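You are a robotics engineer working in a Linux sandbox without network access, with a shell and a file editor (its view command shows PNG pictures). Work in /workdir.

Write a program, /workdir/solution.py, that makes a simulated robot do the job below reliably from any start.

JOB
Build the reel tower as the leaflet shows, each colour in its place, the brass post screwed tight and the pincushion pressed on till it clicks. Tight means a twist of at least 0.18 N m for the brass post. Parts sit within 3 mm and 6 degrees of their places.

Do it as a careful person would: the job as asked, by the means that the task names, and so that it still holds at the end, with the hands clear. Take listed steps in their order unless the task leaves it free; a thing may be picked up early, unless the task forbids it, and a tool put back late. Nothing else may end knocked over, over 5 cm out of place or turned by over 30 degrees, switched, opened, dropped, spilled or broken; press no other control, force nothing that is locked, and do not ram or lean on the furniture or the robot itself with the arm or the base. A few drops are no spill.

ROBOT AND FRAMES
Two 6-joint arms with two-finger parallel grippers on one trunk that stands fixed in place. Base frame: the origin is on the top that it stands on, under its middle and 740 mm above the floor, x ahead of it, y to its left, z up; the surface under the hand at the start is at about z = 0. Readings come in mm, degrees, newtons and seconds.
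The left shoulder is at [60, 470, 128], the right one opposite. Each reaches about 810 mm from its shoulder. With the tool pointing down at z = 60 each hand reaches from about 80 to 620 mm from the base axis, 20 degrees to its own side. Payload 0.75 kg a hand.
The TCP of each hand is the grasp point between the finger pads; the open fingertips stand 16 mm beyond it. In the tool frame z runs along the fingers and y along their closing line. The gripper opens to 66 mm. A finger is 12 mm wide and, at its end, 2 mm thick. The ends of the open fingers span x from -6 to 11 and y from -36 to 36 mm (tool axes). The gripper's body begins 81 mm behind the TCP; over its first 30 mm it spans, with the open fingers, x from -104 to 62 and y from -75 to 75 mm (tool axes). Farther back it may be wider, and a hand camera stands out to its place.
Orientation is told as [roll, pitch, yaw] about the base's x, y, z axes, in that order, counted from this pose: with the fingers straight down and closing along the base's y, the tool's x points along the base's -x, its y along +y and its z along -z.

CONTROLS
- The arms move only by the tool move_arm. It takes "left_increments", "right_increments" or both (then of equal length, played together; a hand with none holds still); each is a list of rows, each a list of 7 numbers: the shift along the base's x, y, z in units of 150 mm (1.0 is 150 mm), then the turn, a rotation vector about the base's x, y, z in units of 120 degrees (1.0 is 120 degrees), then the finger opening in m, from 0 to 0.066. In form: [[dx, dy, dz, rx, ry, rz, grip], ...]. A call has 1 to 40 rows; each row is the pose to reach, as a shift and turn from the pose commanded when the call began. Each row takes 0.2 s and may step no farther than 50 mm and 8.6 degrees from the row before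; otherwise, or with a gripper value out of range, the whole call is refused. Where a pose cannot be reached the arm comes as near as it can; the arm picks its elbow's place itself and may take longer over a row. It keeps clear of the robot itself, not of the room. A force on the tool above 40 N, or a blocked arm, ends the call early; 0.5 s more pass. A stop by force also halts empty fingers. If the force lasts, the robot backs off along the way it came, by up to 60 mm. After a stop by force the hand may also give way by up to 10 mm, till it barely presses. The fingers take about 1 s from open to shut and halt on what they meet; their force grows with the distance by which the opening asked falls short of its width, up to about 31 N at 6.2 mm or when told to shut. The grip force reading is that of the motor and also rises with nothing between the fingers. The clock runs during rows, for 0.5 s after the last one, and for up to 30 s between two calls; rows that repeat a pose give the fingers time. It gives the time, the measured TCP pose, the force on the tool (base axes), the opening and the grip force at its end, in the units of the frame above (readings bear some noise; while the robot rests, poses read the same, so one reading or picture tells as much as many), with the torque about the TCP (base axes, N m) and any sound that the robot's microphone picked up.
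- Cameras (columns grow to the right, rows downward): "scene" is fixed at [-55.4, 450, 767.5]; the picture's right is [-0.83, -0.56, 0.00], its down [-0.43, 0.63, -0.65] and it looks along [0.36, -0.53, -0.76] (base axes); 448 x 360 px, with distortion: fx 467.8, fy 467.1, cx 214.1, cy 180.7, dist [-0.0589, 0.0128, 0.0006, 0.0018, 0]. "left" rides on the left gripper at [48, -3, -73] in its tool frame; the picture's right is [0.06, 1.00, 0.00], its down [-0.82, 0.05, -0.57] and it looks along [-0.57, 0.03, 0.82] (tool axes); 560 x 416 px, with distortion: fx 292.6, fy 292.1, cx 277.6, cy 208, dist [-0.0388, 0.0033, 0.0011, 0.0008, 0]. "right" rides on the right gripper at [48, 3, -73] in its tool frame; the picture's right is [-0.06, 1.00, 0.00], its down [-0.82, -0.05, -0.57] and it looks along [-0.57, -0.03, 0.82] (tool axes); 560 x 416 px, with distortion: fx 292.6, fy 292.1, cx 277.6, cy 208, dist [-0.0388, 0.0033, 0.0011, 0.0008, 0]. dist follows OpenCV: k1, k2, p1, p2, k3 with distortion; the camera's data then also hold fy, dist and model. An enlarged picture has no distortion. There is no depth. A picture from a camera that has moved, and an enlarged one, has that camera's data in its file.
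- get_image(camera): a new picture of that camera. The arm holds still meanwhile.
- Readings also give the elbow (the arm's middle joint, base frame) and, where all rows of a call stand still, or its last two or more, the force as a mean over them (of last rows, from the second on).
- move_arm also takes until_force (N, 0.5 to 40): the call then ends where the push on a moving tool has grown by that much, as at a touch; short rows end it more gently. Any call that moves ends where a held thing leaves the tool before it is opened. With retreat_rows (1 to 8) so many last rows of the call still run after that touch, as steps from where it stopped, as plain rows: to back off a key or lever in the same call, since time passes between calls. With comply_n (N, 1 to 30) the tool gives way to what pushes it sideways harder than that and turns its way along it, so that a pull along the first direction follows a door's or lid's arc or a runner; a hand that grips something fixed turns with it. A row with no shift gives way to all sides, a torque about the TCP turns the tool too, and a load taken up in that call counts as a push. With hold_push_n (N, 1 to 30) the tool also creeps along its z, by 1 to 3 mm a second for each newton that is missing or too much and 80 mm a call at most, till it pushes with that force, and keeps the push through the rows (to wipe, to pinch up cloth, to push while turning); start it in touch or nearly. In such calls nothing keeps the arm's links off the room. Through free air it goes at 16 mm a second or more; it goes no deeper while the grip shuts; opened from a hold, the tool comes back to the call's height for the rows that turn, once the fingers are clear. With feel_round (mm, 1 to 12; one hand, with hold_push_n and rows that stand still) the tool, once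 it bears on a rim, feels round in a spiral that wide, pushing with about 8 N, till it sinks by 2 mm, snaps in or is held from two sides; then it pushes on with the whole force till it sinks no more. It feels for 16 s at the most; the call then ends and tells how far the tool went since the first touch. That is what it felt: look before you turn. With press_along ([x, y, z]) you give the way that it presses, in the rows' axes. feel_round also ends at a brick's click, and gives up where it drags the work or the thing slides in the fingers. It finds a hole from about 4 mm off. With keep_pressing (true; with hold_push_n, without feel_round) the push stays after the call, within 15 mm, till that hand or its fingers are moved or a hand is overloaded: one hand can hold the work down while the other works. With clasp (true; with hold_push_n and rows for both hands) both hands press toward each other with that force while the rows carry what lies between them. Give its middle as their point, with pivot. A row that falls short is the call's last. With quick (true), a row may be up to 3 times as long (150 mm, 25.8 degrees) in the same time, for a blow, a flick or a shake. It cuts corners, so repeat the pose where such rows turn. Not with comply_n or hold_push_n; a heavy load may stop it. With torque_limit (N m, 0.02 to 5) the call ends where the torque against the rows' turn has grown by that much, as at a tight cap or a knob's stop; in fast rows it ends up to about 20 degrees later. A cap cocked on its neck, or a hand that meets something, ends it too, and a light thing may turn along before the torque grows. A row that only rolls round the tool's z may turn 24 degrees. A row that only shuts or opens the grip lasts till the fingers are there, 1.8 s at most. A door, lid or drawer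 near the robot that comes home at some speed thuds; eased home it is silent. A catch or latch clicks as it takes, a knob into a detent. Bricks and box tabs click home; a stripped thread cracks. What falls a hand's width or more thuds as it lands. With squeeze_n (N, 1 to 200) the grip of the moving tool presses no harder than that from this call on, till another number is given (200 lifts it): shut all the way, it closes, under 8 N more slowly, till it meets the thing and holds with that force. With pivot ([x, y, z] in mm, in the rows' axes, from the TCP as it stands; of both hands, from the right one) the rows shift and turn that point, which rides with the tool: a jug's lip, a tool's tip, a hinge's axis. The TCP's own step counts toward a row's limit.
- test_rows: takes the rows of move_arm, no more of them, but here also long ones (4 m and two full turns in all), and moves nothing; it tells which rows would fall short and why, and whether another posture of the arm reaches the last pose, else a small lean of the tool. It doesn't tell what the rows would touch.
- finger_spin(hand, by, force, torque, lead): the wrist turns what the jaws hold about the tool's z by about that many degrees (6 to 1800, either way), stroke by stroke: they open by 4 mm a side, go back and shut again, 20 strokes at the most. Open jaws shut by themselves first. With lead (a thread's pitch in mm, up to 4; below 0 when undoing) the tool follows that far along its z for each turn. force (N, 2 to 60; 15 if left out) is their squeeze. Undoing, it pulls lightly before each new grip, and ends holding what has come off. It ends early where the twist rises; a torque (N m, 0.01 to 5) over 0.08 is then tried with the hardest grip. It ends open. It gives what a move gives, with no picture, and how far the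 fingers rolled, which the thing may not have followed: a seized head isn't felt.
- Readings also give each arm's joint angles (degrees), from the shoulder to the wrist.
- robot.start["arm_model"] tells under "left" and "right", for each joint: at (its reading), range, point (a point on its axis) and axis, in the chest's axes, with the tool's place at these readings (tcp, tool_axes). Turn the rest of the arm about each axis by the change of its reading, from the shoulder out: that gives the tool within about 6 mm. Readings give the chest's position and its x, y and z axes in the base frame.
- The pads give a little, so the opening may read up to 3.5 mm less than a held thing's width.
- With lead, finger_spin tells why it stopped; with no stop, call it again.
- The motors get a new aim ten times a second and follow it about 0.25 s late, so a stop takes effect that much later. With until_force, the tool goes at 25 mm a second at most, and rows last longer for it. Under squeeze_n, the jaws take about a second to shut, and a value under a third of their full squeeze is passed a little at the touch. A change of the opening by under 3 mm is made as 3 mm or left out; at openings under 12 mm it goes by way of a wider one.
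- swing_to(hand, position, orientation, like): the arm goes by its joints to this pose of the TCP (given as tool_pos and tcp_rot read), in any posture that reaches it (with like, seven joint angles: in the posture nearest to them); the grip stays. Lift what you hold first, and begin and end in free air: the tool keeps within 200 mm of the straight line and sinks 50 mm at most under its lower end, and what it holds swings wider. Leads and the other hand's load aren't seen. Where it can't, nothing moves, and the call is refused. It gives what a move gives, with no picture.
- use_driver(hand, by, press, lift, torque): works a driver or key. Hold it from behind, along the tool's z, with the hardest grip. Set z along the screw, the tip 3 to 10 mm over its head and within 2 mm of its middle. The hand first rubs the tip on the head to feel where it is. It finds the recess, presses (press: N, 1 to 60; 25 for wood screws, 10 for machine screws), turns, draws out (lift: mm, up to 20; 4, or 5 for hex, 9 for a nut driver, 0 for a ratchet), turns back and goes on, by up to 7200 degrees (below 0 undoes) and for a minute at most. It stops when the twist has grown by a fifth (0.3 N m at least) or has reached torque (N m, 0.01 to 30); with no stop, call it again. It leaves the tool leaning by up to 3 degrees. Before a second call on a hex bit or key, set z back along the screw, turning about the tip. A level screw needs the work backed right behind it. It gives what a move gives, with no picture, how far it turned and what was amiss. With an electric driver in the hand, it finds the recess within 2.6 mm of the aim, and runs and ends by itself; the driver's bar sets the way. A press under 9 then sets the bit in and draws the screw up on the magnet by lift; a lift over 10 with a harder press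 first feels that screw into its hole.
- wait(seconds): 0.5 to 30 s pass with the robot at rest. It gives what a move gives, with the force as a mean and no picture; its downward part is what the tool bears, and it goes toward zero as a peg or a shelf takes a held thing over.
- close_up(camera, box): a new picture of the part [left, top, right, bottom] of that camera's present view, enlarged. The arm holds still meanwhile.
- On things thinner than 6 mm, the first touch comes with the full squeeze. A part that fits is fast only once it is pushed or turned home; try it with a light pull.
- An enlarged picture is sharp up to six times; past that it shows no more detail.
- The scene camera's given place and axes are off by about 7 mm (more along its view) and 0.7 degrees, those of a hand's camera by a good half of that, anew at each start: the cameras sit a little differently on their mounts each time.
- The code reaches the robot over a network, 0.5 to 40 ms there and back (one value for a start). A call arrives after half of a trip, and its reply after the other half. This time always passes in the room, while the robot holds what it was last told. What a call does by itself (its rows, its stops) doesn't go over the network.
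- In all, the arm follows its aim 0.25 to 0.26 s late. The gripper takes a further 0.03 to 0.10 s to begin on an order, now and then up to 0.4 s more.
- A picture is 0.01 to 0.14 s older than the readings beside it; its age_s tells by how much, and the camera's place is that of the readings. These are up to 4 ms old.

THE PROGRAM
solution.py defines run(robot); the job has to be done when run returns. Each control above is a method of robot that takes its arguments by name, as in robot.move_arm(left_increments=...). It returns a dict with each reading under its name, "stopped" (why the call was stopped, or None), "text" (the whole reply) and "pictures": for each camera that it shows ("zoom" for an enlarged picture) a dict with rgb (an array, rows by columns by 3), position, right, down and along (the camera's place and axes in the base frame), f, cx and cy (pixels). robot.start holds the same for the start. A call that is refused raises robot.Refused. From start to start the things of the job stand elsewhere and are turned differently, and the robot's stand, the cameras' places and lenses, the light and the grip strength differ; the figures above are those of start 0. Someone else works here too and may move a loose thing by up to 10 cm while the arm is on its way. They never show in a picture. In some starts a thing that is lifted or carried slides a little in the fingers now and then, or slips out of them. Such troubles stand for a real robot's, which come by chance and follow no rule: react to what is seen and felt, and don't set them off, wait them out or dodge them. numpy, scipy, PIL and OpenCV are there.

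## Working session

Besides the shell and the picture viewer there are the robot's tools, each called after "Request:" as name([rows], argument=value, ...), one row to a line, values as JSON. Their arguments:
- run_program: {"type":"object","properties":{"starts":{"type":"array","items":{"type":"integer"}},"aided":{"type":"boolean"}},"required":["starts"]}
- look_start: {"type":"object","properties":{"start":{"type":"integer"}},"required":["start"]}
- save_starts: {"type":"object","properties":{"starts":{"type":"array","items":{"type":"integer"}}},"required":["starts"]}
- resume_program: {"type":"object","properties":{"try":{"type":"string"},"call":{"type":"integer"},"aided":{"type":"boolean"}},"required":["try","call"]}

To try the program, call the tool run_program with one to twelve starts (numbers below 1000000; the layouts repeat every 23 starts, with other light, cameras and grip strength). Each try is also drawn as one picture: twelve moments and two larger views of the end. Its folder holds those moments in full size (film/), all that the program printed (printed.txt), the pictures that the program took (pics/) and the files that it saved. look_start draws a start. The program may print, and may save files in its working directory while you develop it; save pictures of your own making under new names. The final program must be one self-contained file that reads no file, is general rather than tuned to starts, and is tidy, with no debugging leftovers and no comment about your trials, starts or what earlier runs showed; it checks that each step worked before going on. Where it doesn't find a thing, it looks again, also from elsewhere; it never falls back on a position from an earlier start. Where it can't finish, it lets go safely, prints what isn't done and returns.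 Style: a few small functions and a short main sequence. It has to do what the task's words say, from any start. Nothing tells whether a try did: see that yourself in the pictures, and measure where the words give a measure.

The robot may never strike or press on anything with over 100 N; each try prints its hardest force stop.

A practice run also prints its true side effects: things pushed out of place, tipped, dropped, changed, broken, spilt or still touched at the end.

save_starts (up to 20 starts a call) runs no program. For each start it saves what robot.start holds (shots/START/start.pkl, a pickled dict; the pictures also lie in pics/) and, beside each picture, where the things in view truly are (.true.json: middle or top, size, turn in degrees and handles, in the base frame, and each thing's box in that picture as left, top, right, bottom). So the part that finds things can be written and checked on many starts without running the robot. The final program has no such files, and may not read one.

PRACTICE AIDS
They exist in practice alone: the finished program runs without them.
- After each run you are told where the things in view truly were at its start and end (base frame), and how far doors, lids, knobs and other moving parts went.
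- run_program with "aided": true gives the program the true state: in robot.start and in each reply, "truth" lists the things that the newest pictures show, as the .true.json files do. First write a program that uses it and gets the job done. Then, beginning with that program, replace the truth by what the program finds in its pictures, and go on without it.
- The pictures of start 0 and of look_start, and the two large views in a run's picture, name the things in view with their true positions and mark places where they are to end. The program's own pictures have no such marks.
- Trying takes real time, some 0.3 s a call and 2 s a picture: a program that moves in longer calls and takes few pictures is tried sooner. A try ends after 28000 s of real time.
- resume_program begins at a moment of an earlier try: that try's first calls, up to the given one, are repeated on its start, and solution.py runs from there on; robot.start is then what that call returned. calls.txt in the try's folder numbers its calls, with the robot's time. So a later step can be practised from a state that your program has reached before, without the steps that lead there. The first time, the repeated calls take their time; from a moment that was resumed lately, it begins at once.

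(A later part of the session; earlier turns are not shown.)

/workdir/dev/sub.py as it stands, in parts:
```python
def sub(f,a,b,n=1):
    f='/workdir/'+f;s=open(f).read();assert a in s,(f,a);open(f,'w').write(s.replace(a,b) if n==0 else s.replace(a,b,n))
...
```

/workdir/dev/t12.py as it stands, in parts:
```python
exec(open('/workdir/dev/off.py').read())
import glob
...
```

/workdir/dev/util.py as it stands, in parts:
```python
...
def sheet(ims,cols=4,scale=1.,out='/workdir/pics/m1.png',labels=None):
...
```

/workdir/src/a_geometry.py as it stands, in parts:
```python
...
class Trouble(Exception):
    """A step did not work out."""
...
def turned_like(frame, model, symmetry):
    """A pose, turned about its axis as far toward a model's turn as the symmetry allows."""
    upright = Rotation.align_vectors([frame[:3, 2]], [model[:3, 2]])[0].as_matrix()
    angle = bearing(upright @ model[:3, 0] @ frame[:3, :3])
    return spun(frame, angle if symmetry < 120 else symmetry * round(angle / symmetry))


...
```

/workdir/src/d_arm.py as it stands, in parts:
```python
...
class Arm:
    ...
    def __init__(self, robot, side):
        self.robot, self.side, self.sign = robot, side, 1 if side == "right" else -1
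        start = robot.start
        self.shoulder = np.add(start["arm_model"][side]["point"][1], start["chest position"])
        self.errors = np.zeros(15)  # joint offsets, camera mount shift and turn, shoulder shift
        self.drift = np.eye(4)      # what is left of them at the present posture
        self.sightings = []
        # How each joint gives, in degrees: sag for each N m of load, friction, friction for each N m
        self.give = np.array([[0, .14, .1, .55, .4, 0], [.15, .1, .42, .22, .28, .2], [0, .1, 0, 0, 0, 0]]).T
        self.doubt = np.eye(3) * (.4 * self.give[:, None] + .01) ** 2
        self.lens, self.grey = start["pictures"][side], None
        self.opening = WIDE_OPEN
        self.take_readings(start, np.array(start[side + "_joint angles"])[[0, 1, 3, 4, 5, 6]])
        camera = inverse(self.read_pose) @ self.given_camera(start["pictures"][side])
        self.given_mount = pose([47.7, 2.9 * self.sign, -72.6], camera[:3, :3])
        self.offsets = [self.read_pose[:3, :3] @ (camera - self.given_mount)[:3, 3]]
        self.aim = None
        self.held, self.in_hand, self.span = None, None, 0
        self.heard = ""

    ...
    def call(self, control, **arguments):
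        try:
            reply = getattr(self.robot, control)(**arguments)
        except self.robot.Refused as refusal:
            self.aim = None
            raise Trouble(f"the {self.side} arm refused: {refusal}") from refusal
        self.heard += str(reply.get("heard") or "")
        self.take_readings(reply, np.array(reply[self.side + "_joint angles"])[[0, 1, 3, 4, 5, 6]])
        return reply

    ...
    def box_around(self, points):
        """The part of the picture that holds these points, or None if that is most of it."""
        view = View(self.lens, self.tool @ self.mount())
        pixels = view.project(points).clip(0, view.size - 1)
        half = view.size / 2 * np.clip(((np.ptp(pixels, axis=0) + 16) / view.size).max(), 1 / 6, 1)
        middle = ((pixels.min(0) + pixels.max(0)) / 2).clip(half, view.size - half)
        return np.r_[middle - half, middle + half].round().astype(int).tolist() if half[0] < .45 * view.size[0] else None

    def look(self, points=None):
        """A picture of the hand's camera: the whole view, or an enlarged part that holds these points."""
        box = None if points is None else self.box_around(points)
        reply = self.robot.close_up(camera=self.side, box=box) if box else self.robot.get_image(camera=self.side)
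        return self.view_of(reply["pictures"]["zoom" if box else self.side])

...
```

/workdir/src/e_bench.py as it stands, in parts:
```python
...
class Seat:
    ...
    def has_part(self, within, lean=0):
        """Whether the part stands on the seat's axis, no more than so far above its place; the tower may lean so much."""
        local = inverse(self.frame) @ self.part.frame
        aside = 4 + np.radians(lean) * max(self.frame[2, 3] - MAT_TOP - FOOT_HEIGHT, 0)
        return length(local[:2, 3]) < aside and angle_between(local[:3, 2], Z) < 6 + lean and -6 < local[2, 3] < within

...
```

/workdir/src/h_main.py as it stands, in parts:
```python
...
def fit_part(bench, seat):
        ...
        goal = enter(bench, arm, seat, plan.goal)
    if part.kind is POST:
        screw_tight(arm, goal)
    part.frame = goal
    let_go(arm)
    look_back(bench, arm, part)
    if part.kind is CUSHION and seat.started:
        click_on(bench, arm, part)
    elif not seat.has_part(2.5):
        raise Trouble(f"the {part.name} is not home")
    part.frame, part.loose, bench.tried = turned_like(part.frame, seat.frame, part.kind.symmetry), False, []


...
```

```bash
cd /workdir && cat dev/common.py dev/rec.py dev/sub.py dev/util.py; cat dev/miss.py dev/stat.py; cat dev/sec.sh; grep TROUBLE runs/029_*/dev.txt | cut -c1-170
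```

```text
np.set_printoptions(precision=2,suppress=True,linewidth=200)
import time as _time
SHOTS=[];T0=_time.process_time();ROBOT_=[]
def draw(view,items,s=1,label='',others=()):
    im=cv2.resize(view.rgb.clip(0,255).astype('u1'),None,fx=s,fy=s,interpolation=cv2.INTER_CUBIC)
    for k,(shape,frame) in enumerate(items):
        sc=EdgeScan(view,shape,frame,1,list(others)+items[:k]+items[k+1:])
        ok=(sc.strength*(abs(sc.place)*sc.step<max(.25*sc.scale,.8))).max(1)>.25 if len(sc.pixels) else []
        for p,k in zip(sc.pixels,ok): cv2.circle(im,tuple(((p*s+(s-1)/2)*16).round().astype(int).tolist()),18,(0,255,0) if k else (255,0,255),-1,cv2.LINE_AA,4)
    cv2.putText(im,label,(3,16),0,.55,(0,255,255),2)
    return im
def shot(view,items=(),label='',others=()):
    SHOTS.append(label);cv2.imwrite(f'v{len(SHOTS):03d}.jpg',draw(view,list(items),1,f'{len(SHOTS)} {label}',others)[...,::-1]);return len(SHOTS)
FOLLOWS=[];FITS=[]
_view_of=Arm.view_of
def _tagged(self,picture):
    v=_view_of(self,picture);v.n=self.robot.n;v.w=self.width;return v
Arm.view_of=_tagged
def out(*a): open('dev.txt','a').write(' '.join(str(x) for x in a)+'\n')
def note(what,*a):
    if what=='follow':
        arm,q,d,free=a;FOLLOWS.append((arm.side,q,d,free,arm.joints.copy(),arm.give.copy(),arm.robot.n))
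    elif what=='guess': pass
    elif what=='line_up': out('    line',a[0],round(a[1],1))
    elif what=='refit':
        part,views,others,before,s=a
        FITS.append((len(SHOTS)+1,part.name,[(v.n,v.frame,v.occluders[0][1],v.w) for v in views],before,part.frame,s))
        out(f'   v{shot(views[-1],[(part.kind.shape,part.frame)],part.name,others)}',part.name,f'{s:.2f}',difference(before,part.frame).round(1))
    elif what=='inspect':
        part,views,frame,w=a
        out(f'   v{shot(views[0])},v{shot(views[1],[(part.kind.shape,frame)],part.name)} inspect',part.name,f'{w:.2f}',difference(part.frame,frame).round(1))
    elif what=='found': out('   found',a[0].name,round(a[1],2),a[0].middle.round(),a[0].frame[:3,2])
    elif what=='plan':
        tag,part,p=a
        out('  plan',tag,part.name,round(p.cost,1),*(() if p.arm is None else (p.arm.side,round(angle_between(p.grip[:3,2],-Z)*np.sign(.01-p.grip[2,0])),p.arm.joints_for(p.start@p.grip).round(),p.arm.joints_for(p.goal@p.grip).round(),'at',part.middle.round(),part.frame[:3,2])))
    elif what=='step':
        B,steps,seat=a;r=B.right.robot
        out('==',seat.part.name,'try',seat.tries,'#',r.n,'t',max(x.reply['clock'] for x in B.arms),'cpu',round(_time.process_time()-T0));checkpoint(B,steps)
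    elif what=='foot': out(f'   v{shot(a[0],[(FOOT.shape,a[1])],"foot")} foot',round(a[2],2),a[1][:3,3],a[3])
    elif what=='say': say(*a)
    elif what=='look': out('   v',shot(a[0].look(a[1]),[],a[2]))
    elif what=='calibrated': pass
    else: out(what,*a)
def checkpoint(B,steps):
    parts=[(p.frame,p.last,p.loose) for p in B.parts]
    arms=[{**a.__dict__,'robot':None,'held':a.held and B.parts.index(a.held),'lens':{**a.lens,'rgb':a.lens['rgb']}} for a in B.arms]
    import gzip;pickle.dump((parts,arms,[s.tries for st in steps for s in st]),gzip.open(f'ck{B.right.robot.n}.pkl','wb',1))
def restore(robot,path):
    import gzip;parts,arms,tries=pickle.load(gzip.open(path,'rb'))
    global Arm
    A=Arm;Arm=lambda *a:A.__new__(A);B=Bench(robot);Arm=A;steps=leaflet_steps(B);B.surveyed=True
    for p,x in zip(B.parts,parts): p.frame,p.last,p.loose=x
    for a,d in zip(B.arms,arms): a.__dict__.update(d);a.robot=robot;a.held=None if a.held is None else B.parts[a.held]
    for s,t in zip([s for st in steps for s in st],tries): s.tries=t
    if robot: robot.n=int(path.split('ck')[-1][:-4])
    return B,steps
def say(arm,tag,r=None):
    r=r or arm.reply;s=arm.side
    out('  ',tag,'#',arm.robot.n,'t',r['clock'],'F',r[s+'_contact_force'],'w',r[s+'_grip_width'],r[s+'_finger_force'],r['stopped'] or '',{k:v for k,v in r.items() if not k.startswith(('left','right','chest')) and k not in('clock','text','pictures','stopped','truth')} or '')
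final_run=run
def body(robot): final_run(robot)
def run(robot):
    robot=Rec(robot)
    try: body(robot)
    except Exception:
        import traceback;out(traceback.format_exc());raise
    finally: robot.save();pickle.dump(FOLLOWS,open('follows.pkl','wb'));pickle.dump(FITS,open('fits.pkl','wb'));out('END cpu',round(_time.process_time()-T0))
import pickle, time as _time
class Rec:
    """development wrapper: logs every call"""
    def __init__(s,robot):
        s.r=robot; s.start=robot.start; s.Refused=robot.Refused; s.log=[]; s.n=0
        s.log.append(dict(n=0,name='start',args={},res=s._strip(robot.start)))
    def _strip(s,res):
        o={k:v for k,v in res.items() if k not in('pictures','text')}
        o['text']=res.get('text','')
        o['pictures']={c:{a:b for a,b in p.items() if a!='rgb'} for c,p in res.get('pictures',{}).items()}
        return o
    def __getattr__(s,name):
        f=getattr(s.r,name)
        def call(**kw):
            s.n+=1
            t=_time.time()
            res=f(**kw)
            s.log.append(dict(n=s.n,name=name,args=kw,res=s._strip(res),dt=_time.time()-t))
            return res
        return call
    def save(s):
        pickle.dump(s.log,open('log.pkl','wb'))
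def sub(f,a,b,n=1):
    f='/workdir/'+f;s=open(f).read();assert a in s,(f,a);open(f,'w').write(s.replace(a,b) if n==0 else s.replace(a,b,n))
def between(f,a,b,new):
    f='/workdir/'+f;s=open(f).read();i=s.index(a);j=s.index(b,i) if b else len(s);open(f,'w').write(s[:i]+new+s[j:])
import json,glob,pickle,numpy as np,cv2
from PIL import Image
np.set_printoptions(precision=2,suppress=True,linewidth=200)
def rundir(n): return sorted(glob.glob(f'/workdir/runs/{n}*'))[0]
def load(run,n,cam='*'):
    d=run if '/' in run else rundir(run)
    f=sorted(glob.glob(f'{d}/pics/{n:03d}_{cam}.png'))[0]
    p=json.load(open(f[:-4]+'.json'))
    p={k:(np.array(v) if isinstance(v,list) else v) for k,v in p.items()}
    p['rgb']=np.array(Image.open(f).convert('RGB'))
    return p
def rectify(pic,z,x0,x1,y0,y1,s):
    # top view, x up, y left
    xs=np.arange(x1,x0,-1/s);ys=np.arange(y1,y0,-1/s)
    X,Y=np.meshgrid(xs,ys,indexing='ij')
    P=np.stack([X,Y,np.full_like(X,z)],-1)-pic['position']
    d=P@pic['along'];a=P@pic['right']/d;b=P@pic['down']/d
    if 'dist' in pic:
        k1,k2,p1,p2,k3=pic['dist'];r=a*a+b*b;g=1+k1*r+k2*r*r
        a,b=a*g+2*p1*a*b+p2*(r+2*a*a),b*g+p1*(r+2*b*b)+2*p2*a*b
    u=pic['cx']+pic['f']*a;v=pic['cy']+pic.get('fy',pic['f'])*b
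    return cv2.remap(pic['rgb'],u.astype('f4'),v.astype('f4'),cv2.INTER_CUBIC)
def loadlog(run):
    d=run if '/' in run else rundir(run)
    log=pickle.load(open(d+'/log.pkl','rb'))
    fs=[f for f in sorted(glob.glob(d+'/pics/*.png'),key=lambda f:int(f.split('/')[-1].split('_')[0])) if not f.split('/')[-1].startswith('000')]
    k=0;state=log[0]['res']
    for l in log[1:]:
        if 'right_tool_pos' in l['res']: state=l['res']
        l['state']=state
        if l['name'] in('get_image','close_up'):
            l['file']=fs[k];k+=1
    return log
def picof(l):
    p=dict(list(l['res']['pictures'].values())[0]);p['rgb']=np.array(Image.open(l['file']).convert('RGB'));return p
def sheet(ims,cols=4,scale=1.,out='/workdir/pics/m1.png',labels=None):
    from PIL import ImageDraw
    ims=[Image.open(i).convert('RGB') if isinstance(i,str) else Image.fromarray(np.clip(i,0,255).astype('u1')) for i in ims]
    ims=[i.resize((int(i.width*scale),int(i.height*scale)),Image.LANCZOS) for i in ims]
    w=max(i.width for i in ims);h=max(i.height for i in ims)
    M=Image.new('RGB',(w*cols,h*((len(ims)+cols-1)//cols)))
    for k,i in enumerate(ims):
        if labels: ImageDraw.Draw(i).text((3,3),str(labels[k]),fill=(0,255,0),font_size=14)
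        M.paste(i,((k%cols)*w,(k//cols)*h))
    M.save(out)
def vs(run,ns,cols=4,scale=.75,out='/workdir/pics/m1.png'):
    d=run if '/' in run else rundir(run)
    sheet([f'{d}/v{n:03d}.jpg' for n in ns],cols,scale,out)
import sys,glob,re
for d in sum([sorted(glob.glob(f'runs/{r}_*')) for r in sys.argv[1:]],[]):
    cur=None;seq=[];side=''
    def flush():
        if cur and len(seq)>1: print(d[5:],cur,side,' '.join(seq))
    for l in open(d+'/dev.txt'):
        if l.startswith('=='): flush();cur=re.sub(r'for the | reel|#.*\n','',l[3:]);seq=[]
        m=re.match(r'\s+plan .* (left|right) (-?\d+) ',l)
        if m: side=m[1][0]+m[2]
        m=re.match(r'\s+push (\d+) sunk (\S+)',l)
        if m:
            if m[1]=='0': seq.append(m[2])
            else: seq[-1]+='/'+m[2]
    flush()
import sys,glob,re,collections
S=collections.defaultdict(list);P=[];TW=[]
for f in sorted(sum([glob.glob(f'/workdir/runs/{r}_*/dev.txt') for r in sys.argv[1:]],[])):
    st=f.split('start')[1].split('/')[0];cur=None;txt=open(f).read()
    for sec in txt.split('\n== ')[1:]:
        name=sec.split(' try')[0];k='peg' if name.startswith('peg') else 'reel' if name.endswith('reel') else name
        if re.search('white|pink|purple',name): k='tier '+k
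        n=len(re.findall('push 0 sunk',sec))
        if n: S[k].append((n,st))
        if k=='pincushion': P+=[(st,m) for m in re.findall(r'press (\d+) .*snap',sec)]+[(st,'other') for m in re.findall(r'(?:home|push) \d+ .*snap',sec)]
        if k=='brass post':
            t=re.findall(r'twist ([-0-9.]+)',sec)
            if t: TW.append((st,t[-2:],len(re.findall('stroke at',sec))))
for k,v in S.items(): print(k,len(v),sorted(collections.Counter(n for n,_ in v).items()),[s for n,s in v if n>2])
print(P);print(TW)
#!/bin/bash
# usage: sec.sh rundir 'start pattern' nlines width ; runs of fits of one part are folded to first and last
grep -v '^    line\|twist\|tenon' runs/$1/dev.txt | awk -v p="$2" '$0~p{f=1} f' | awk '{k=($1~/^v[0-9]+$/)? $2 $3 $4 $5 $6 : ""; sub(/[0-9]\.[0-9].*/,"",k); if(k!=""&&k==l){n++;h=$0}else{if(n>1)print "  ..."n-1" more"; if(n)print h; n=0; print}; l=k}' | head -${3:-40} | sed -E 's/ +/ /g; s/\[ /[/g; s/peg for the/peg/; s/-0\. /0 /g; s/-0\.\]/0]/; s/ t [0-9.]+ F/ F/; s/, / /g; s/ reel//' | cut -c1-${4:-150}
runs/029_start49/dev.txt:TROUBLE the peg for the orange reel is not home
runs/029_start49/dev.txt:TROUBLE the column is not home
runs/029_start50/dev.txt:TROUBLE the peg for the blue reel is not home
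runs/029_start50/dev.txt:TROUBLE the peg for the red reel is not home
runs/029_start50/dev.txt:TROUBLE the red reel is not home
runs/029_start50/dev.txt:TROUBLE the peg for the pink reel is not home
runs/029_start50/dev.txt:TROUBLE the right arm was stopped: stopped in row 9 (right hand): the held thing left the tool; the commanded pose is now the measured one
runs/029_start54/dev.txt:TROUBLE the column cannot be lined up with its seat
runs/029_start54/dev.txt:TROUBLE the column is not home
runs/029_start54/dev.txt:TROUBLE the peg for the pink reel is not home
runs/029_start54/dev.txt:TROUBLE the purple reel is not home
runs/029_start54/dev.txt:TROUBLE the purple reel is not home
runs/029_start54/dev.txt:TROUBLE the purple reel is not home
runs/029_start54/dev.txt:TROUBLE the purple reel is not home
runs/029_start54/dev.txt:TROUBLE the purple reel is not home
runs/029_start54/dev.txt:TROUBLE the purple reel is not home
runs/029_start54/dev.txt:TROUBLE the purple reel is not home
runs/029_start56/dev.txt:TROUBLE the peg for the red reel is not home
runs/029_start56/dev.txt:TROUBLE the peg for the orange reel is not home
runs/029_start56/dev.txt:TROUBLE the green reel is not where it was
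runs/029_start56/dev.txt:TROUBLE the column cannot be lined up with its seat
runs/029_start58/dev.txt:TROUBLE the peg for the green reel is not home
runs/029_start58/dev.txt:TROUBLE the peg for the red reel is not home
runs/029_start58/dev.txt:TROUBLE the peg for the purple reel cannot be lined up with its seat
runs/029_start58/dev.txt:TROUBLE the pink reel does not go in
runs/029_start61/dev.txt:TROUBLE the blue reel is not where it was
runs/029_start63/dev.txt:TROUBLE the column does not go in
runs/029_start63/dev.txt:TROUBLE no hand can get at the column
runs/029_start63/dev.txt:TROUBLE the left arm was stopped: stopped in row 3 (left hand): the held thing left the tool; the commanded pose is now the measured one
runs/029_start64/dev.txt:TROUBLE the column does not go in
runs/029_start64/dev.txt:TROUBLE the right arm was stopped: stopped in row 5 (right hand): the held thing left the tool; the commanded pose is now the measured one
runs/029_start64/dev.txt:TROUBLE the peg for the pink reel is not home
runs/029_start64/dev.txt:TROUBLE the pink reel cannot be lined up with its seat
runs/029_start64/dev.txt:TROUBLE the pincushion is not where it was
runs/029_start66/dev.txt:TROUBLE the peg for the green reel is not home
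```

```bash
cd /workdir && cp -r src bak/src_029 && cat > /tmp/e.py <<'E'
import sys;sys.path.insert(0,'/workdir/dev')
from sub import *
sub('src/d_arm.py','''        self.aim = None
        self.held, self.in_hand''','''        self.aim, self.resting = None, True
        self.held, self.in_hand''')
sub('src/d_arm.py','''        self.heard += str(reply.get("heard") or "")
''','''        self.heard += str(reply.get("heard") or "")
        self.resting = control == "wait"
''')
sub('src/d_arm.py','''        box = None if points is None else self.box_around(points)
''','''        if not self.resting:  # a picture is older than its readings
            self.call("wait", seconds=.5)
        box = None if points is None else self.box_around(points)
''')
sub('src/h_main.py','''    elif not seat.has_part(2.5):
        raise Trouble(f"the {part.name} is not home")
    part.frame, part.loose, bench.tried = turned_like(part.frame, seat.frame, part.kind.symmetry), False, []
''','''    elif not seat.has_part(4.5 if started else 2.5):
        raise Trouble(f"the {part.name} is not home")
    part.frame, part.loose, bench.tried = seat.frame, False, []
''')
E
python3 /tmp/e.py; cat src/a_geometry.py
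```

```text
"""Builds the reel tower of the leaflet with two soft arms and their hand cameras.

Lengths are in mm and angles in degrees. A pose is a 4 x 4 matrix in the base frame.
"""
import contextlib
import dataclasses
import functools
import itertools

import cv2
import numpy as np
from scipy.ndimage import gaussian_filter1d, grey_dilation
from scipy.optimize import least_squares
from scipy.spatial import ConvexHull, KDTree
from scipy.spatial.transform import Rotation

X, Y, Z = np.eye(3)
TOOL_DOWN = np.diag([-1., 1, -1])


class Trouble(Exception):
    """A step did not work out."""


# ------------------------------------------------------------------ geometry

def turn(vector):
    """Rotation matrix of a rotation vector."""
    return Rotation.from_rotvec(np.array(vector, float), degrees=True).as_matrix()


def turn_vector(matrix):
    return Rotation.from_matrix(matrix).as_rotvec(degrees=True)


def pose(place=(0, 0, 0), rotation=np.eye(3)):
    matrix = np.eye(4)
    matrix[:3, :3], matrix[:3, 3] = rotation, place
    return matrix


def moved(frame, points):
    return np.asarray(points) @ frame[:3, :3].T + frame[:3, 3]


def nudged(frame, change):
    """The pose shifted by change[:3] and turned about its own origin by change[3:]."""
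    return pose(frame[:3, 3] + change[:3], turn(change[3:]) @ frame[:3, :3])


def shifted(frame, shift):
    return pose(frame[:3, 3] + shift, frame[:3, :3])


def difference(start, end):
    """The change that nudges one pose into another."""
    return np.r_[end[:3, 3] - start[:3, 3], turn_vector(end[:3, :3] @ start[:3, :3].T)]


def unit(vectors):
    return vectors / (np.linalg.norm(vectors, axis=-1, keepdims=True) + 1e-12)


def heading(angles):
    """Level unit vectors at these angles from x."""
    angles = np.radians(angles)
    return np.stack([np.cos(angles), np.sin(angles), 0 * angles], -1)


def bearing(vector):
    return np.degrees(np.arctan2(vector[1], vector[0]))


def angle_between(first, second):
    return np.degrees(np.arccos(np.clip(unit(first) @ unit(second), -1, 1)))


def axes(along, across):
    """Rotation whose z is `along` and whose y is as near as can be to `across`."""
    along = unit(np.asarray(along, float))
    first = unit(np.cross(across, along))
    return np.column_stack([first, np.cross(along, first), along])


def spun(frame, angle):
    return frame @ pose(rotation=turn(angle * Z))


def turned_like(frame, model, symmetry):
    """A pose, turned about its axis as far toward a model's turn as the symmetry allows."""
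    upright = Rotation.align_vectors([frame[:3, 2]], [model[:3, 2]])[0].as_matrix()
    angle = bearing(upright @ model[:3, 0] @ frame[:3, :3])
    return spun(frame, angle if symmetry < 120 else symmetry * round(angle / symmetry))


inverse, length = np.linalg.inv, np.linalg.norm
```

```bash
cd /workdir && cat src/b_shapes.py
```

```text
# ------------------------------------------------------------------ shapes

def ring(radius, height, centre=(0, 0), count=24):
    return radius * heading(np.arange(count) * 360 / count) + [*centre, height]


def flat(corners, height):
    return np.c_[corners, np.full(len(corners), height)]


def box_corners(*spans):
    return np.array(list(itertools.product(*spans)), float)


class Shape:
    """Convex pieces for hiding and bumping, and the lines that a camera sees on them."""

    def __init__(self):
        self.planes, self.pieces, self.cones, self.domes = [], [], [], []
        self.corners, self.points, self.tangents, self.creases, self.skin, self.normals = np.zeros((6, 0, 3))

    def solid(self, corners, spacing=4.):
        hull = ConvexHull(corners)
        self.planes.append(np.unique(hull.equations.round(5), axis=0))
        self.pieces.append(corners[hull.vertices])
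        self.corners = np.vstack(self.pieces)
        if spacing:
            triangles, random = corners[hull.simplices], np.random.default_rng(0)
            areas = length(np.cross(triangles[:, 1] - triangles[:, 0], triangles[:, 2] - triangles[:, 0]), axis=1)
            chosen = random.choice(len(areas), int(hull.area / spacing ** 2) + 1, p=areas / areas.sum())
            self.skin = np.r_[self.skin, np.einsum("ij,ijk->ik", random.dirichlet([1, 1, 1], len(chosen)), triangles[chosen])]
            self.normals = np.r_[self.normals, hull.equations[chosen, :3]]
        return self

    def turned(self, *profile, outlined=True):
        """A convex turned piece from its (radius, height) profile."""
        self.cones += list(zip(profile, profile[1:])) if outlined else []
        return self.solid(np.vstack([ring(radius, height) for radius, height in profile]))

    def dome(self, radius, rise, height):
        """A squashed ball whose middle is at this height."""
        self.domes.append((height * Z, np.array([radius, radius, rise])))
        return self.turned(*[(radius * np.cos(angle), height + rise * np.sin(angle)) for angle in np.arange(-.5, 1.5, .2)], outlined=False)

    def prism(self, corners, low, high, spacing=4.):
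        return self.solid(np.r_[flat(corners, low), flat(corners, high)], spacing)

    def line(self, points, tangents):
        self.points, self.tangents = np.r_[self.points, points], np.r_[self.tangents, unit(tangents)]
        return self

    def circle(self, radius, height, centre=(0, 0)):
        points = ring(radius, height, centre, int(np.clip(3 * radius, 20, 120)))
        return self.line(points, np.cross(Z, points - [*centre, height]))

    def crease(self, radius, height):
        """A soft round edge, which shows only where it is part of the outline."""
        self.creases = np.r_[self.creases, ring(radius, height)]
        return self

    def edges(self, corners, closed=True, spacing=2.):
        for start, end in list(zip(corners, np.roll(corners, -1, 0)))[:None if closed else -1]:
            count = int(length(end - start) / spacing)
            steps = (np.arange(count)[:, None] + 1) / (count + 1)
            self.line(start + steps * (end - start), np.tile(end - start, (count, 1)))
        return self

    def lines_from(self, eye):
        """Points and tangents of the lines, with the outlines of turned pieces as this eye sees them."""
        creases = self.creases[self.distance(self.creases + 2 * unit(self.creases - eye)) > -.1] if self.planes else self.creases
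        points, tangents = [self.points, creases], [self.tangents, unit(np.cross(Z, creases))]
        for (low_radius, low), (high_radius, high) in self.cones:
            cosine = (low_radius + (high_radius - low_radius) * (eye[2] - low) / (high - low)) / (length(eye[:2]) + 1e-6)
            if abs(cosine) < .97:
                count = int(abs(high - low) / 1.6) + 1
                steps = (np.arange(count)[:, None] + .5) / count
                for side in heading(bearing(eye) + np.degrees(np.arccos(cosine)) * np.array([1, -1])):
                    start, end = low_radius * side + low * Z, high_radius * side + high * Z
                    points.append(start + steps * (end - start))
                    tangents.append(np.tile(unit(end - start), (count, 1)))
        for middle, radii in self.domes:
            sight = (eye - middle) / radii
            rim = moved(pose(sight / (sight @ sight), axes(sight, X + Y)), ring(np.sqrt(1 - 1 / (sight @ sight)), 0, count=48))
            points.append(middle + rim * radii)
            tangents.append(unit(np.cross(sight, rim) * radii))
        return np.vstack(points), np.vstack(tangents)

    def distance(self, points):
        """About how far the points lie outside."""
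        return np.min([(points @ planes[:, :3].T + planes[:, 3]).max(-1) for planes in self.planes], 0)

    def hides(self, eye, points):
        """Which of the points lie behind or inside, as seen from the eye."""
        hidden = np.zeros(len(points), bool)
        if not self.planes:
            return hidden
        middle, rays = self.corners.mean(0), points - eye
        nearest = eye + rays * (rays @ (middle - eye) / (rays ** 2).sum(1)).clip(0, 1)[:, None]
        near = length(nearest - middle, axis=1) < length(self.corners - middle, axis=1).max()
        points = points[near]
        for planes in self.planes if near.any() else []:
            height = points @ planes[:, :3].T + planes[:, 3] + .12
            slope = (eye - points) @ planes[:, :3].T + 1e-9
            crossing = -height / slope
            enters, leaves = np.where(slope < 0, crossing, 0).max(1), np.where(slope > 0, crossing, 1).min(1)
            hidden[near] |= np.maximum(enters, 0) < np.minimum(leaves, 1)
        return hidden


def fingers(opening, margin=0.):
    """The two fingers in the tool's frame, grown by a margin."""
    shape = Shape()
    sections = [(16, -1.5, 10.5, 0, 2.5), (-22, -19, 18, 1.5, 19), (-48, -30, 30, 3, 28), (-62, -31, 31, 4, 29)]
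    for side in (1, -1):
        shape.solid(np.vstack([box_corners((back - margin, front + margin),
                                           (side * (opening / 2 + inner - margin), side * (opening / 2 + outer + margin)),
                                           [height + margin]) for height, back, front, inner, outer in sections]), 0)
    return shape


def triangle(side, corner):
    """Corners of a triangle with cut corners, one of them on x; its sides and cuts lie that far from the middle."""
    half = (side - corner / 2) / np.sin(np.radians(60))
    return np.array([(corner * heading(angle) + sign * half * heading(angle + 90))[:2]
                     for angle in (0, 120, 240) for sign in (-1, 1)])


SOCKET, TENON = triangle(6.2, 10), triangle(5.8, 9.4)
FOOT_HOLES, TIER_HOLES = 67 * heading(np.arange(5) * 72.), 37 * heading(np.arange(3) * 120.)
MAT, MAT_TOP, FOOT_HEIGHT = np.array([[-125, -390], [205, 390]]), 9., 24.
RACK_HOLES = box_corners((-27.5, 27.5), (-72, -24, 24, 72), [0])


def foot_shape():
    """The round foot; its origin is the middle of its top, and its diamond lies toward -x."""
    shape = Shape().turned((86, -FOOT_HEIGHT), (86, 0), outlined=False).circle(86, 0).edges(flat(SOCKET, 0))
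    for hole in FOOT_HOLES:
        shape.circle(4.15, 0, hole[:2])
    return shape.edges(flat([(-62.3, 0), (-70, 12.85), (-77.7, 0), (-70, -12.85)], 0))


def slab_shape(half_x, half_y, height, hole_radius, holes):
    """The rack for the pegs, or the small block beside it."""
    corners = np.array([(1, 1), (-1, 1), (-1, -1), (1, -1)]) * [half_x, half_y]
    shape = Shape().prism(corners, 0, height).edges(flat(corners, height)).edges(flat(corners, 0))
    for hole in holes:
        shape.circle(hole_radius, height, hole[:2])
    return shape


def mat_shape():
    """The edges of the mat, about the foot that is fixed on it."""
    shape = Shape()
    for inset, height in (0, -FOOT_HEIGHT - MAT_TOP), (0, -FOOT_HEIGHT), (4, -FOOT_HEIGHT):
        low, high = MAT + [[inset], [-inset]]
        shape.edges(flat([low, (high[0], low[1]), high, (low[0], high[1])], height))
    return shape


def peg_shape():
    return Shape().turned((3, 0), (4, 1.7), (4, 60.3), (3, 62)).circle(3, 0).circle(3, 62).crease(4, 1.7).crease(4, 60.3)


def reel_shape():
    shape = Shape().turned((13, 0), (13, 3)).turned((12.2, 3), (12.2, 41)).turned((13, 41), (13, 44))
    for radius, height in [(13, .4), (11.85, 0), (5.4, 0), (12.25, 3)]:
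        shape.circle(radius, height).circle(radius, 44 - height)
    return shape


def column_shape():
    shape = Shape().turned((15, 13), (15, 21), (12.5, 25)).turned((12.5, 25), (12.5, 76))
    shape.turned((12.5, 76), (15, 80), (15, 88)).turned((2.95, 101.5), (2.95, 113.8), (2, 115))
    for radius, height in [(15, 13), (15, 21), (12.5, 25), (15, 80), (15, 88), (2, 115)]:
        shape.circle(radius, height)
    for low, high in (0, 13), (88, 101.5):
        shape.prism(TENON, low, high).edges(flat(TENON, low + .2)).edges(flat(TENON, high - .2))
        for corner in TENON:
            shape.edges(np.array([[*corner, low], [*corner, high]]), closed=False)
    return shape


def tier_shape():
    shape = Shape().turned((20, 0), (20, 14), outlined=False).edges(flat(SOCKET, 14))
    for hole in TIER_HOLES:
        arc = hole + 15 * heading(bearing(hole) + np.linspace(-90, 90, 19))
        roots = arc[[0, -1]] - .64 * hole
        shape.prism(np.r_[arc, roots][:, :2], 0, 14).circle(4.2, 14, hole[:2])
        for level in (0 * Z, 14 * Z):
            shape.line(arc + level, np.cross(Z, arc - hole))
            for side in (0, -1):
                shape.edges(np.array([roots[side], arc[side]]) + level, closed=False)
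    return shape


def post_shape():
    shape = Shape().turned((11, 0), (11, 16), (7, 20)).turned((7, 20), (7, 30)).turned((7, 30), (11, 34))
    shape.turned((13, 34), (13, 52)).turned((4, 52), (4, 59), (3, 60))
    for radius, height in [(3.8, 0), (11, 0), (11, 16), (13, 34), (13, 52), (3, 60)]:
        shape.circle(radius, height)
    return shape


def cushion_shape():
    return Shape().turned((20, 0), (20, 12), (19.5, 12.5)).circle(20, 0).circle(19.55, 12.5).dome(19.9, 14.3, 18)


@functools.cache
def hand_shape(opening):
    """Fingers, rail, both camera housings and wrist."""
    shape = fingers(opening)
    for spans in [((-35, 35), (-77, 77), (-125, -74)), ((-112, -30), (-26, 26), (-140, -85)),
                  ((30, 64), (-12, 12), (-98, -72)), ((-38, 38), (-38, 38), (-240, -125))]:
        shape.solid(box_corners(*spans), 0)
    return shape


def tilted(place, azimuth=0, tilt=0):
    """A tool pose that points down and leans toward an azimuth; at a positive tilt the camera is underneath."""
    return pose(place, turn(azimuth * Z) @ turn(-tilt * Y) @ TOOL_DOWN)


@dataclasses.dataclass(eq=False)
class Kind:
    """What parts of one make have in common."""
    shape: Shape
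    grips: list = ()          # tool poses in the part's frame
    lying_grips: list = ()    # more of them, for a part on its side
    step: int = 15            # a grip may go round the part's axis by multiples of this
    symmetry: int = 15        # the part is the same after a turn of this much
    reversible: bool = False  # both ends are alike
    flat: bool = False        # it does not lie on its side, and things may lie on it
    weight: float = .1        # N

    def middle(self):
        return (self.shape.corners[:, 2].min() + self.shape.corners[:, 2].max()) / 2 * Z

    def width(self, grip):
        """How wide the part is between the pads."""
        points = moved(inverse(grip), self.shape.skin)
        return 2 * abs(points[(abs(points[:, 0] - 4.5) < 8) & (abs(points[:, 2] - 8) < 9), 1]).max(initial=0)

    def flip(self):
        """Turns the part end for end."""
        return pose(2 * self.middle, turn(180 * X))

    def radius(self):
        return length(self.shape.corners - self.middle, axis=1).max()


def grips_at(place, azimuth=0, pad=(3, 0, 9), tilts=(0, 12, 24, 34, 44, 54, -24, -36, -46, -56)):
    """Tool poses that put this point of the pads at a place."""
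    return [tilted(place, azimuth, tilt) @ inverse(pose(pad)) for tilt in tilts]


def cross_grips(heights, depth, tilts=(90, 72, 108, -90, -72, -108)):
    """Grips across a part at these heights, in which the fingertips reach only so far past its axis."""
    grips = [grip for height in heights for grip in grips_at(height * Z, tilts=tilts)]
    ways = [np.sign(grip[0, 2]) * X for grip in grips]
    return [shifted(grip, way * (depth - (moved(grip, [(-1.5, 0, 16), (10.5, 0, 16)]) @ way).max())) for grip, way in zip(grips, ways)]


FOOT = Kind(foot_shape(), symmetry=72, flat=True)
MAT_EDGES = mat_shape()
RACK = Kind(slab_shape(42, 86.5, 12.5, 4.6, RACK_HOLES), symmetry=180, flat=True)
BLOCK = Kind(slab_shape(20.5, 20.5, 14, 10.5, [0 * X]), symmetry=90, flat=True)
PEG = Kind(peg_shape(), grips_at(44 * Z), cross_grips([44], 4.5, (54, 64, -56, -66)) + cross_grips([14, 31], 4.5),
           reversible=True, weight=0)
REEL = Kind(reel_shape(), grips_at(27 * Z), cross_grips([12, 22], 8) + [pose(22 * Z, axes(-X, Z)) @ pose([-4.5, 0, -14])],
            reversible=True)
COLUMN = Kind(column_shape(), grips_at(83 * Z), cross_grips([17, 35, 55, 83], 8), symmetry=120, weight=.3)
TIER = Kind(tier_shape(), grips_at((31, 0, 7.5), 180, (4, 0, 11.5)) + grips_at((31, 0, 7.5), 0, (4, 0, 11.5)),
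            step=120, symmetry=120, flat=True)
POST = Kind(post_shape(), grips_at(42 * Z), cross_grips([40, 10], 7), weight=1.6)
CUSHION = Kind(cushion_shape(), grips_at(8 * Z, 0, (3, 0, 11)))


@dataclasses.dataclass(eq=False)
class Part:
    name: str
    kind: Kind
    colour: str
    frame: np.ndarray = None  # None while it is not known
    last: np.ndarray = None   # where it was before that
    loose: bool = True

    def forget(self):
        if self.frame is not None:
            self.last, self.frame = self.middle, None

    @property
    def middle(self):
        return moved(self.frame, self.kind.middle)

    @property
    def lying(self):
        return bool(abs(self.frame[2, 2]) < .7)

    @property
    def corners(self):
        return moved(self.frame, self.kind.shape.corners)

    def distance(self, points):
        return self.kind.shape.distance(moved(inverse(self.frame), points))
```

```bash
cd /workdir && grep -n -A62 '^== column try 0' runs/029_start64/dev.txt | grep -v 'line \[' | sed -E 's/ +/ /g; s/\[ /[/g; s/-0\. /0 /g' | cut -c1-170; python3 dev/miss.py 029 | grep -i 'column\|tier \|pink'
```

```text
185:== column try 0 # 360 t 460.3 cpu 54
186- v102,v103 inspect column 0.42 [0.1 1.4 -1.4 -0.5 0.4 -3.4]
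187- plan column 3.3 left 12 [45. 50. 37. -2. 81. 1.] [67. 34. 64. -9. 73. 36.] at [496. 51. 67.] [0. 0. 1.]
188- tenon 6.9 1.8
189- v104 column 0.83 [0.9 -1.3 2.7 0.1 -0.1 2.9]
190- gripped # 368 t 474.4 F [-5.1, 4.5, 1.8] w 25.8 30.9 
191- v105 foot 1.00 [0.2 -0.1 -0.3 0 0. 0. ]
192- tenon 6.5 2.4
193- v106 column 0.78 [0.2 -0.5 0.3 -0.8 0.1 2.7]
203- push 0 sunk -1.2 off [1.6 -1. 1.2] # 382 t 487.1 F [-2.6, 5.7, 7.0] w 25.8 30.6 
204- push 7 sunk -1.2 off [1.6 -1. 1.2] # 383 t 488.2 F [-2.4, 6.1, 4.5] w 25.8 31.7 
205- v 107
206- v108 foot 0.99 [0.1 -0.2 1.3 0 0. 0 ]
207- tenon 6.1 2.3
208- v109 column 0.78 [-0.1 0.6 0.1 0.4 0.1 0.3]
210- push 0 sunk 1.4 off [1.2 -1.1 -1.4] # 390 t 493.3 F [-3.0, 7.4, 3.6] w 25.8 31.3 
211- push 7 sunk 1.5 off [1.4 -1.2 -1.5] # 391 t 494.4 F [-0.7, 1.1, 6.6] w 25.8 30.8 
212- v 110
213- v111 foot 0.96 [0.1 0.1 -1.2 0.1 0 0. ]
214- tenon 6.4 2.5
215- v112 column 0.77 [-1.3 1.4 0.2 1. 0.9 0.5]
217- push 0 sunk -0.8 off [1.8 -0.4 0.8] # 398 t 499.6 F [-2.7, 6.8, 6.2] w 25.5 30.4 
218- push 7 sunk -0.8 off [2. -0.6 0.8] # 399 t 500.7 F [-3.4, 6.2, 4.4] w 25.5 31.2 
219- v 113
220- v114 foot 0.95 [-0.3 0. 0.4 0. 0 0 ]
221- tenon 5.8 2.4
222- v115 column 0.78 [-0.9 1.6 0.2 1.1 0.6 -0.5]
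224- push 0 sunk 0.4 off [0.6 0.2 -0.4] # 406 t 505.7 F [-2.2, 3.8, 5.6] w 25.5 31.0 
225- push 7 sunk 0.5 off [0.6 0.2 -0.5] # 407 t 506.8 F [0.4, -1.1, 6.6] w 25.5 30.7 
226- v 116
227- v117 foot 0.98 [0.3 -0.5 0.4 -0.1 0. 0 ]
228- tenon 6.4 2.5
229- v118 column 0.78 [0.4 -0.7 0.1 -0.4 -0.3 -1.2]
237- push 0 sunk -0.6 off [0.4 -0.4 0.6] # 420 t 516.1 F [-2.8, 5.9, 6.4] w 25.5 31.4 
238- push 7 sunk -0.6 off [0.4 -0.4 0.6] # 421 t 517.2 F [0.9, -2.0, 7.2] w 25.5 31.1 
239- v 119
240- v120 foot 0.99 [-0.1 0.3 0.3 0 0. 0. ]
241- tenon 6.5 2.4
242- v121 column 0.79 [0.1 -0.1 0. -0.1 -0.1 -1.4]
245- push 0 sunk 0.0 off [0.6 -1. 0 ] # 429 t 523.0 F [-2.6, 5.9, 5.9] w 25.5 30.5 
246- push 7 sunk 0.0 off [0.6 -1.1 0 ] # 430 t 524.1 F [-0.5, -0.2, 6.5] w 25.5 30.6 
247- v 122
029_start58 tier try 0  l24 1.1/1.2 9.7
029_start58 peg pink try 0  r12 2.7/3.7 7.3
029_start58 pink try 0  r-24 2.5/3.7 2.1/2.6 2.9/3.5 1.0/1.9 1.9/2.5 2.9/3.4
029_start63 column try 0  r12 0.2/0.1 0.2/0.1 0.1/-0.0 0.3/0.3 1.9/2.0 0.4/0.4
029_start64 column try 0  l12 -1.2/-1.2 1.4/1.5 -0.8/-0.8 0.4/0.5 -0.6/-0.6 0.0/0.0
029_start64 pink try 2  r12 2.5/3.2 1.7/2.5 2.7/3.9 2.8/3.6 2.2/2.7 6.3
```

```bash
cd /workdir && OMP_NUM_THREADS=1 python3 -c "
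import sys;sys.path.insert(0,'dev')
from util import *
a='runs/029_start64';b='runs/029_start63'
sheet([f'{a}/v{n:03d}.jpg' for n in (106,107,116)]+[f'{b}/v{n:03d}.jpg' for n in (109,110,119)],3,1)
"
```

```text
(no output)
```

View /workdir/pics/m1.png

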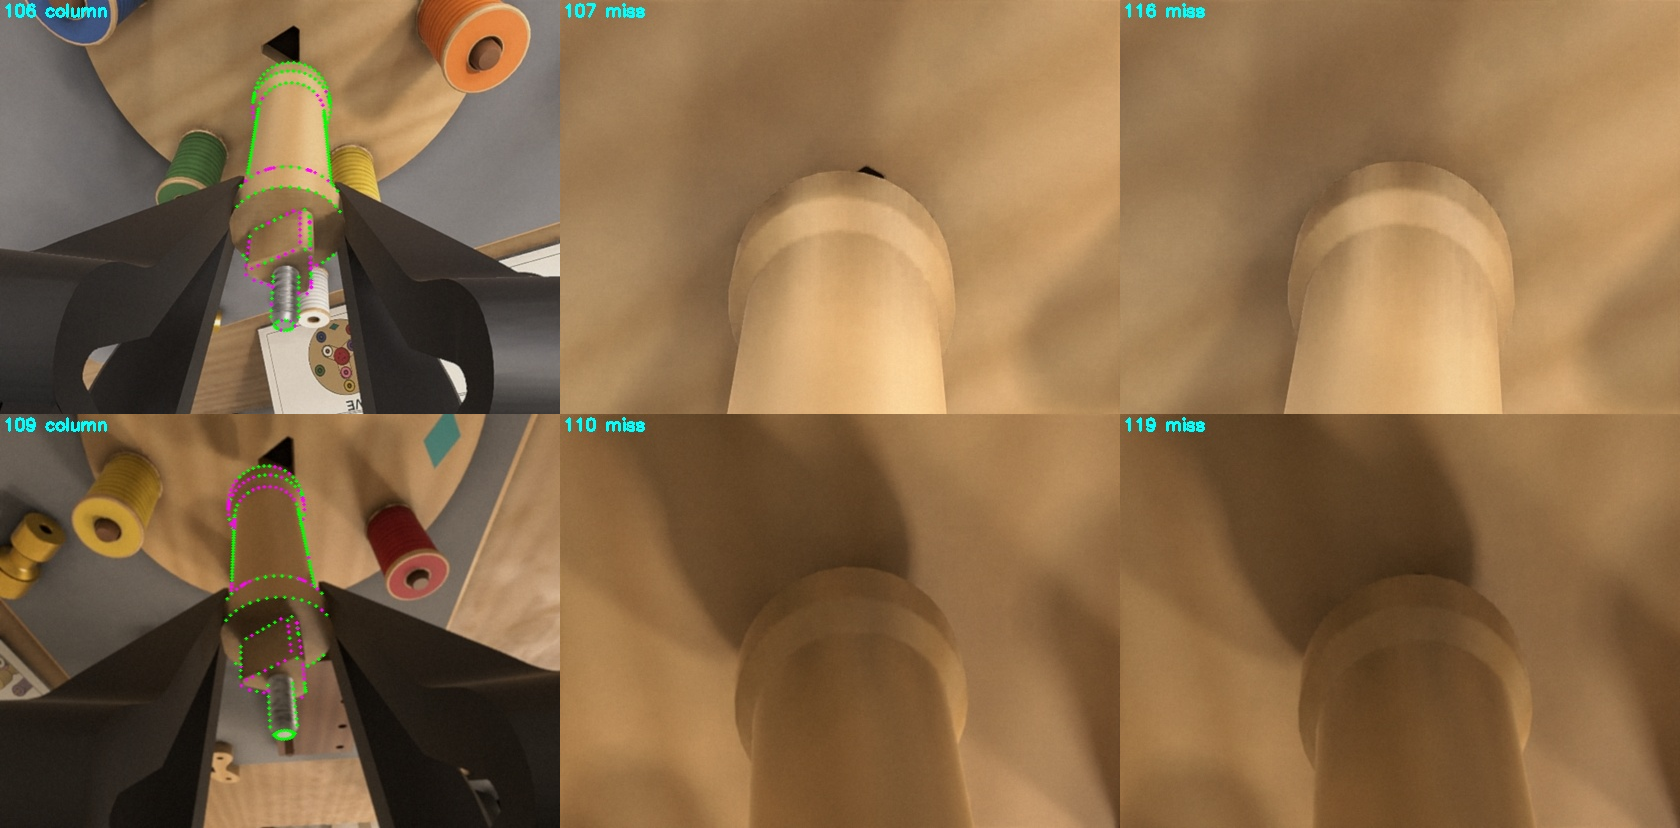

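```bash
cd /workdir && cat dev/off.py | head -60
```

```text
"""offline helpers on top of src"""
import sys,glob,os; sys.path.insert(0,'/workdir/dev')
exec(''.join(open(f).read() for f in sorted(glob.glob('/workdir/src/[a-y]_*.py'))))
from util import *
def fake(log,d):
    class R:
        start=dict(log[0]['res'])
        test_rows=staticmethod(lambda **k:{'text':''});Refused=KeyError
    R.start['pictures']={c:dict(p,rgb=np.array(Image.open(f'{d}/pics/000_{c}.png').convert('RGB'))) for c,p in R.start['pictures'].items()}
    return R
def viewof(arm,l):
    arm.take_readings(l['state'],np.array(l['state'][arm.side+'_joint angles'])[[0,1,3,4,5,6]])
    return arm.view_of(picof(l))
def draw(view,items,s=1):
    im=cv2.resize(view.rgb.clip(0,255).astype('u1'),None,fx=s,fy=s,interpolation=cv2.INTER_CUBIC)
    for shape,frame in items:
        sc=EdgeScan(view,shape,frame,1)
        ok=(sc.strength*(abs(sc.place)*sc.step<max(.25*sc.scale,.8))).max(1)>.25 if len(sc.pixels) else []
        for p,k in zip(sc.pixels,ok): cv2.circle(im,tuple(((p*s+(s-1)/2)*16).round().astype(int).tolist()),18,(0,255,0) if k else (255,0,255),-1,cv2.LINE_AA,4)
    return im
def plane(view,O,U,V,ur,vr,s,grid=5):
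    a,b=np.meshgrid(np.arange(*ur,1/s),np.arange(*vr,1/s)[::-1])
    im=view.colours(view.project(O+a[...,None]*U+b[...,None]*V)).clip(0,255).astype('u1');H,W=a.shape
    for u in range(int(np.ceil(ur[0]/grid))*grid,int(ur[1]),grid):
        for v in range(int(np.ceil(vr[0]/grid))*grid,int(vr[1]),grid):
            c=(int(round((u-ur[0])*s)),int(round(H-1-(v-vr[0])*s)))
            cv2.circle(im,c,2 if u%10==0 and v%10==0 else 1,(255,0,0) if u==0 or v==0 else (0,255,255),-1)
            if u==0 and v%10==0: cv2.putText(im,str(v),(0,c[1]+4),0,.45,(0,255,0))
    return im
def note(*a): pass
def survey_of(d):
    P,F,E=pickle.load(open(d+'/survey.pkl','rb'))
    return [View(p,fr,[(fingers(66,1.5),t)],g) for p,fr,t,g in P],F
def bench_at(run,n):
    import gzip
    d=rundir(run);cks=sorted(int(f.split('ck')[-1][:-4]) for f in glob.glob(d+'/ck*.pkl'));k=max([c for c in cks if c<=n] or cks[:1])
    parts,arms,tries=pickle.load(gzip.open(f'{d}/ck{k}.pkl','rb'))
    global Arm
    A=Arm;Arm=lambda *a:A.__new__(A);B=Bench(None);Arm=A;steps=leaflet_steps(B);B.surveyed=True
    if run[:3]<'023': parts=parts[:7]+parts[17:]+parts[7:17]
    for p,x in zip(B.parts,parts): p.frame,p.last,p.loose=x[:3]
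    for a,dd in zip(B.arms,arms): a.__dict__.update(dd);a.held=None if a.held is None else B.parts[a.held];a.robot=type('R',(),{'test_rows':staticmethod(lambda **k:{'text':''}),'Refused':KeyError})
    return B,steps
def view_at(B,log,n):
    l=[l for l in log if l['n']==n][0];arm=getattr(B,l['args']['camera']);arm.drift=np.eye(4)
    return arm,viewof(arm,l)
def fits(run): return {f[0]:f for f in pickle.load(open(rundir(run)+'/fits.pkl','rb'))}
_LOGS={}
def fviews(run,f):
    if run not in _LOGS: _LOGS[run]={l['n']:l for l in loadlog(run)}
    return [View(picof(_LOGS[run][n]),fr,[(fingers(w,1.5),t)]) for n,fr,t,w in f[2]]
def crop(view,pts,items,size=(420,560),gain=1.):
    px=view.project(pts);c=(px.min(0)+px.max(0))/2;s=min(np.array(size)/(np.ptp(px,axis=0)+1e-3));
    M=np.array([[s,0,size[0]/2-s*c[0]],[0,s,size[1]/2-s*c[1]]])
    im=cv2.warpAffine((255*(view.rgb/255).clip(0,1)**gain).astype('u1'),M,size,flags=cv2.INTER_CUBIC)
    for shape,frame in items:
        sc=EdgeScan(view,shape,frame,1)
        ok=(sc.strength*(abs(sc.place)*sc.step<max(.25*sc.scale,.8))).max(1)>.25 if len(sc.pixels) else []
        for p,k in zip(sc.pixels,ok): cv2.circle(im,tuple(((M@[*p,1])*16).round().astype(int).tolist()),18,(0,255,0) if k else (255,0,255),-1,cv2.LINE_AA,4)
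    return im
```

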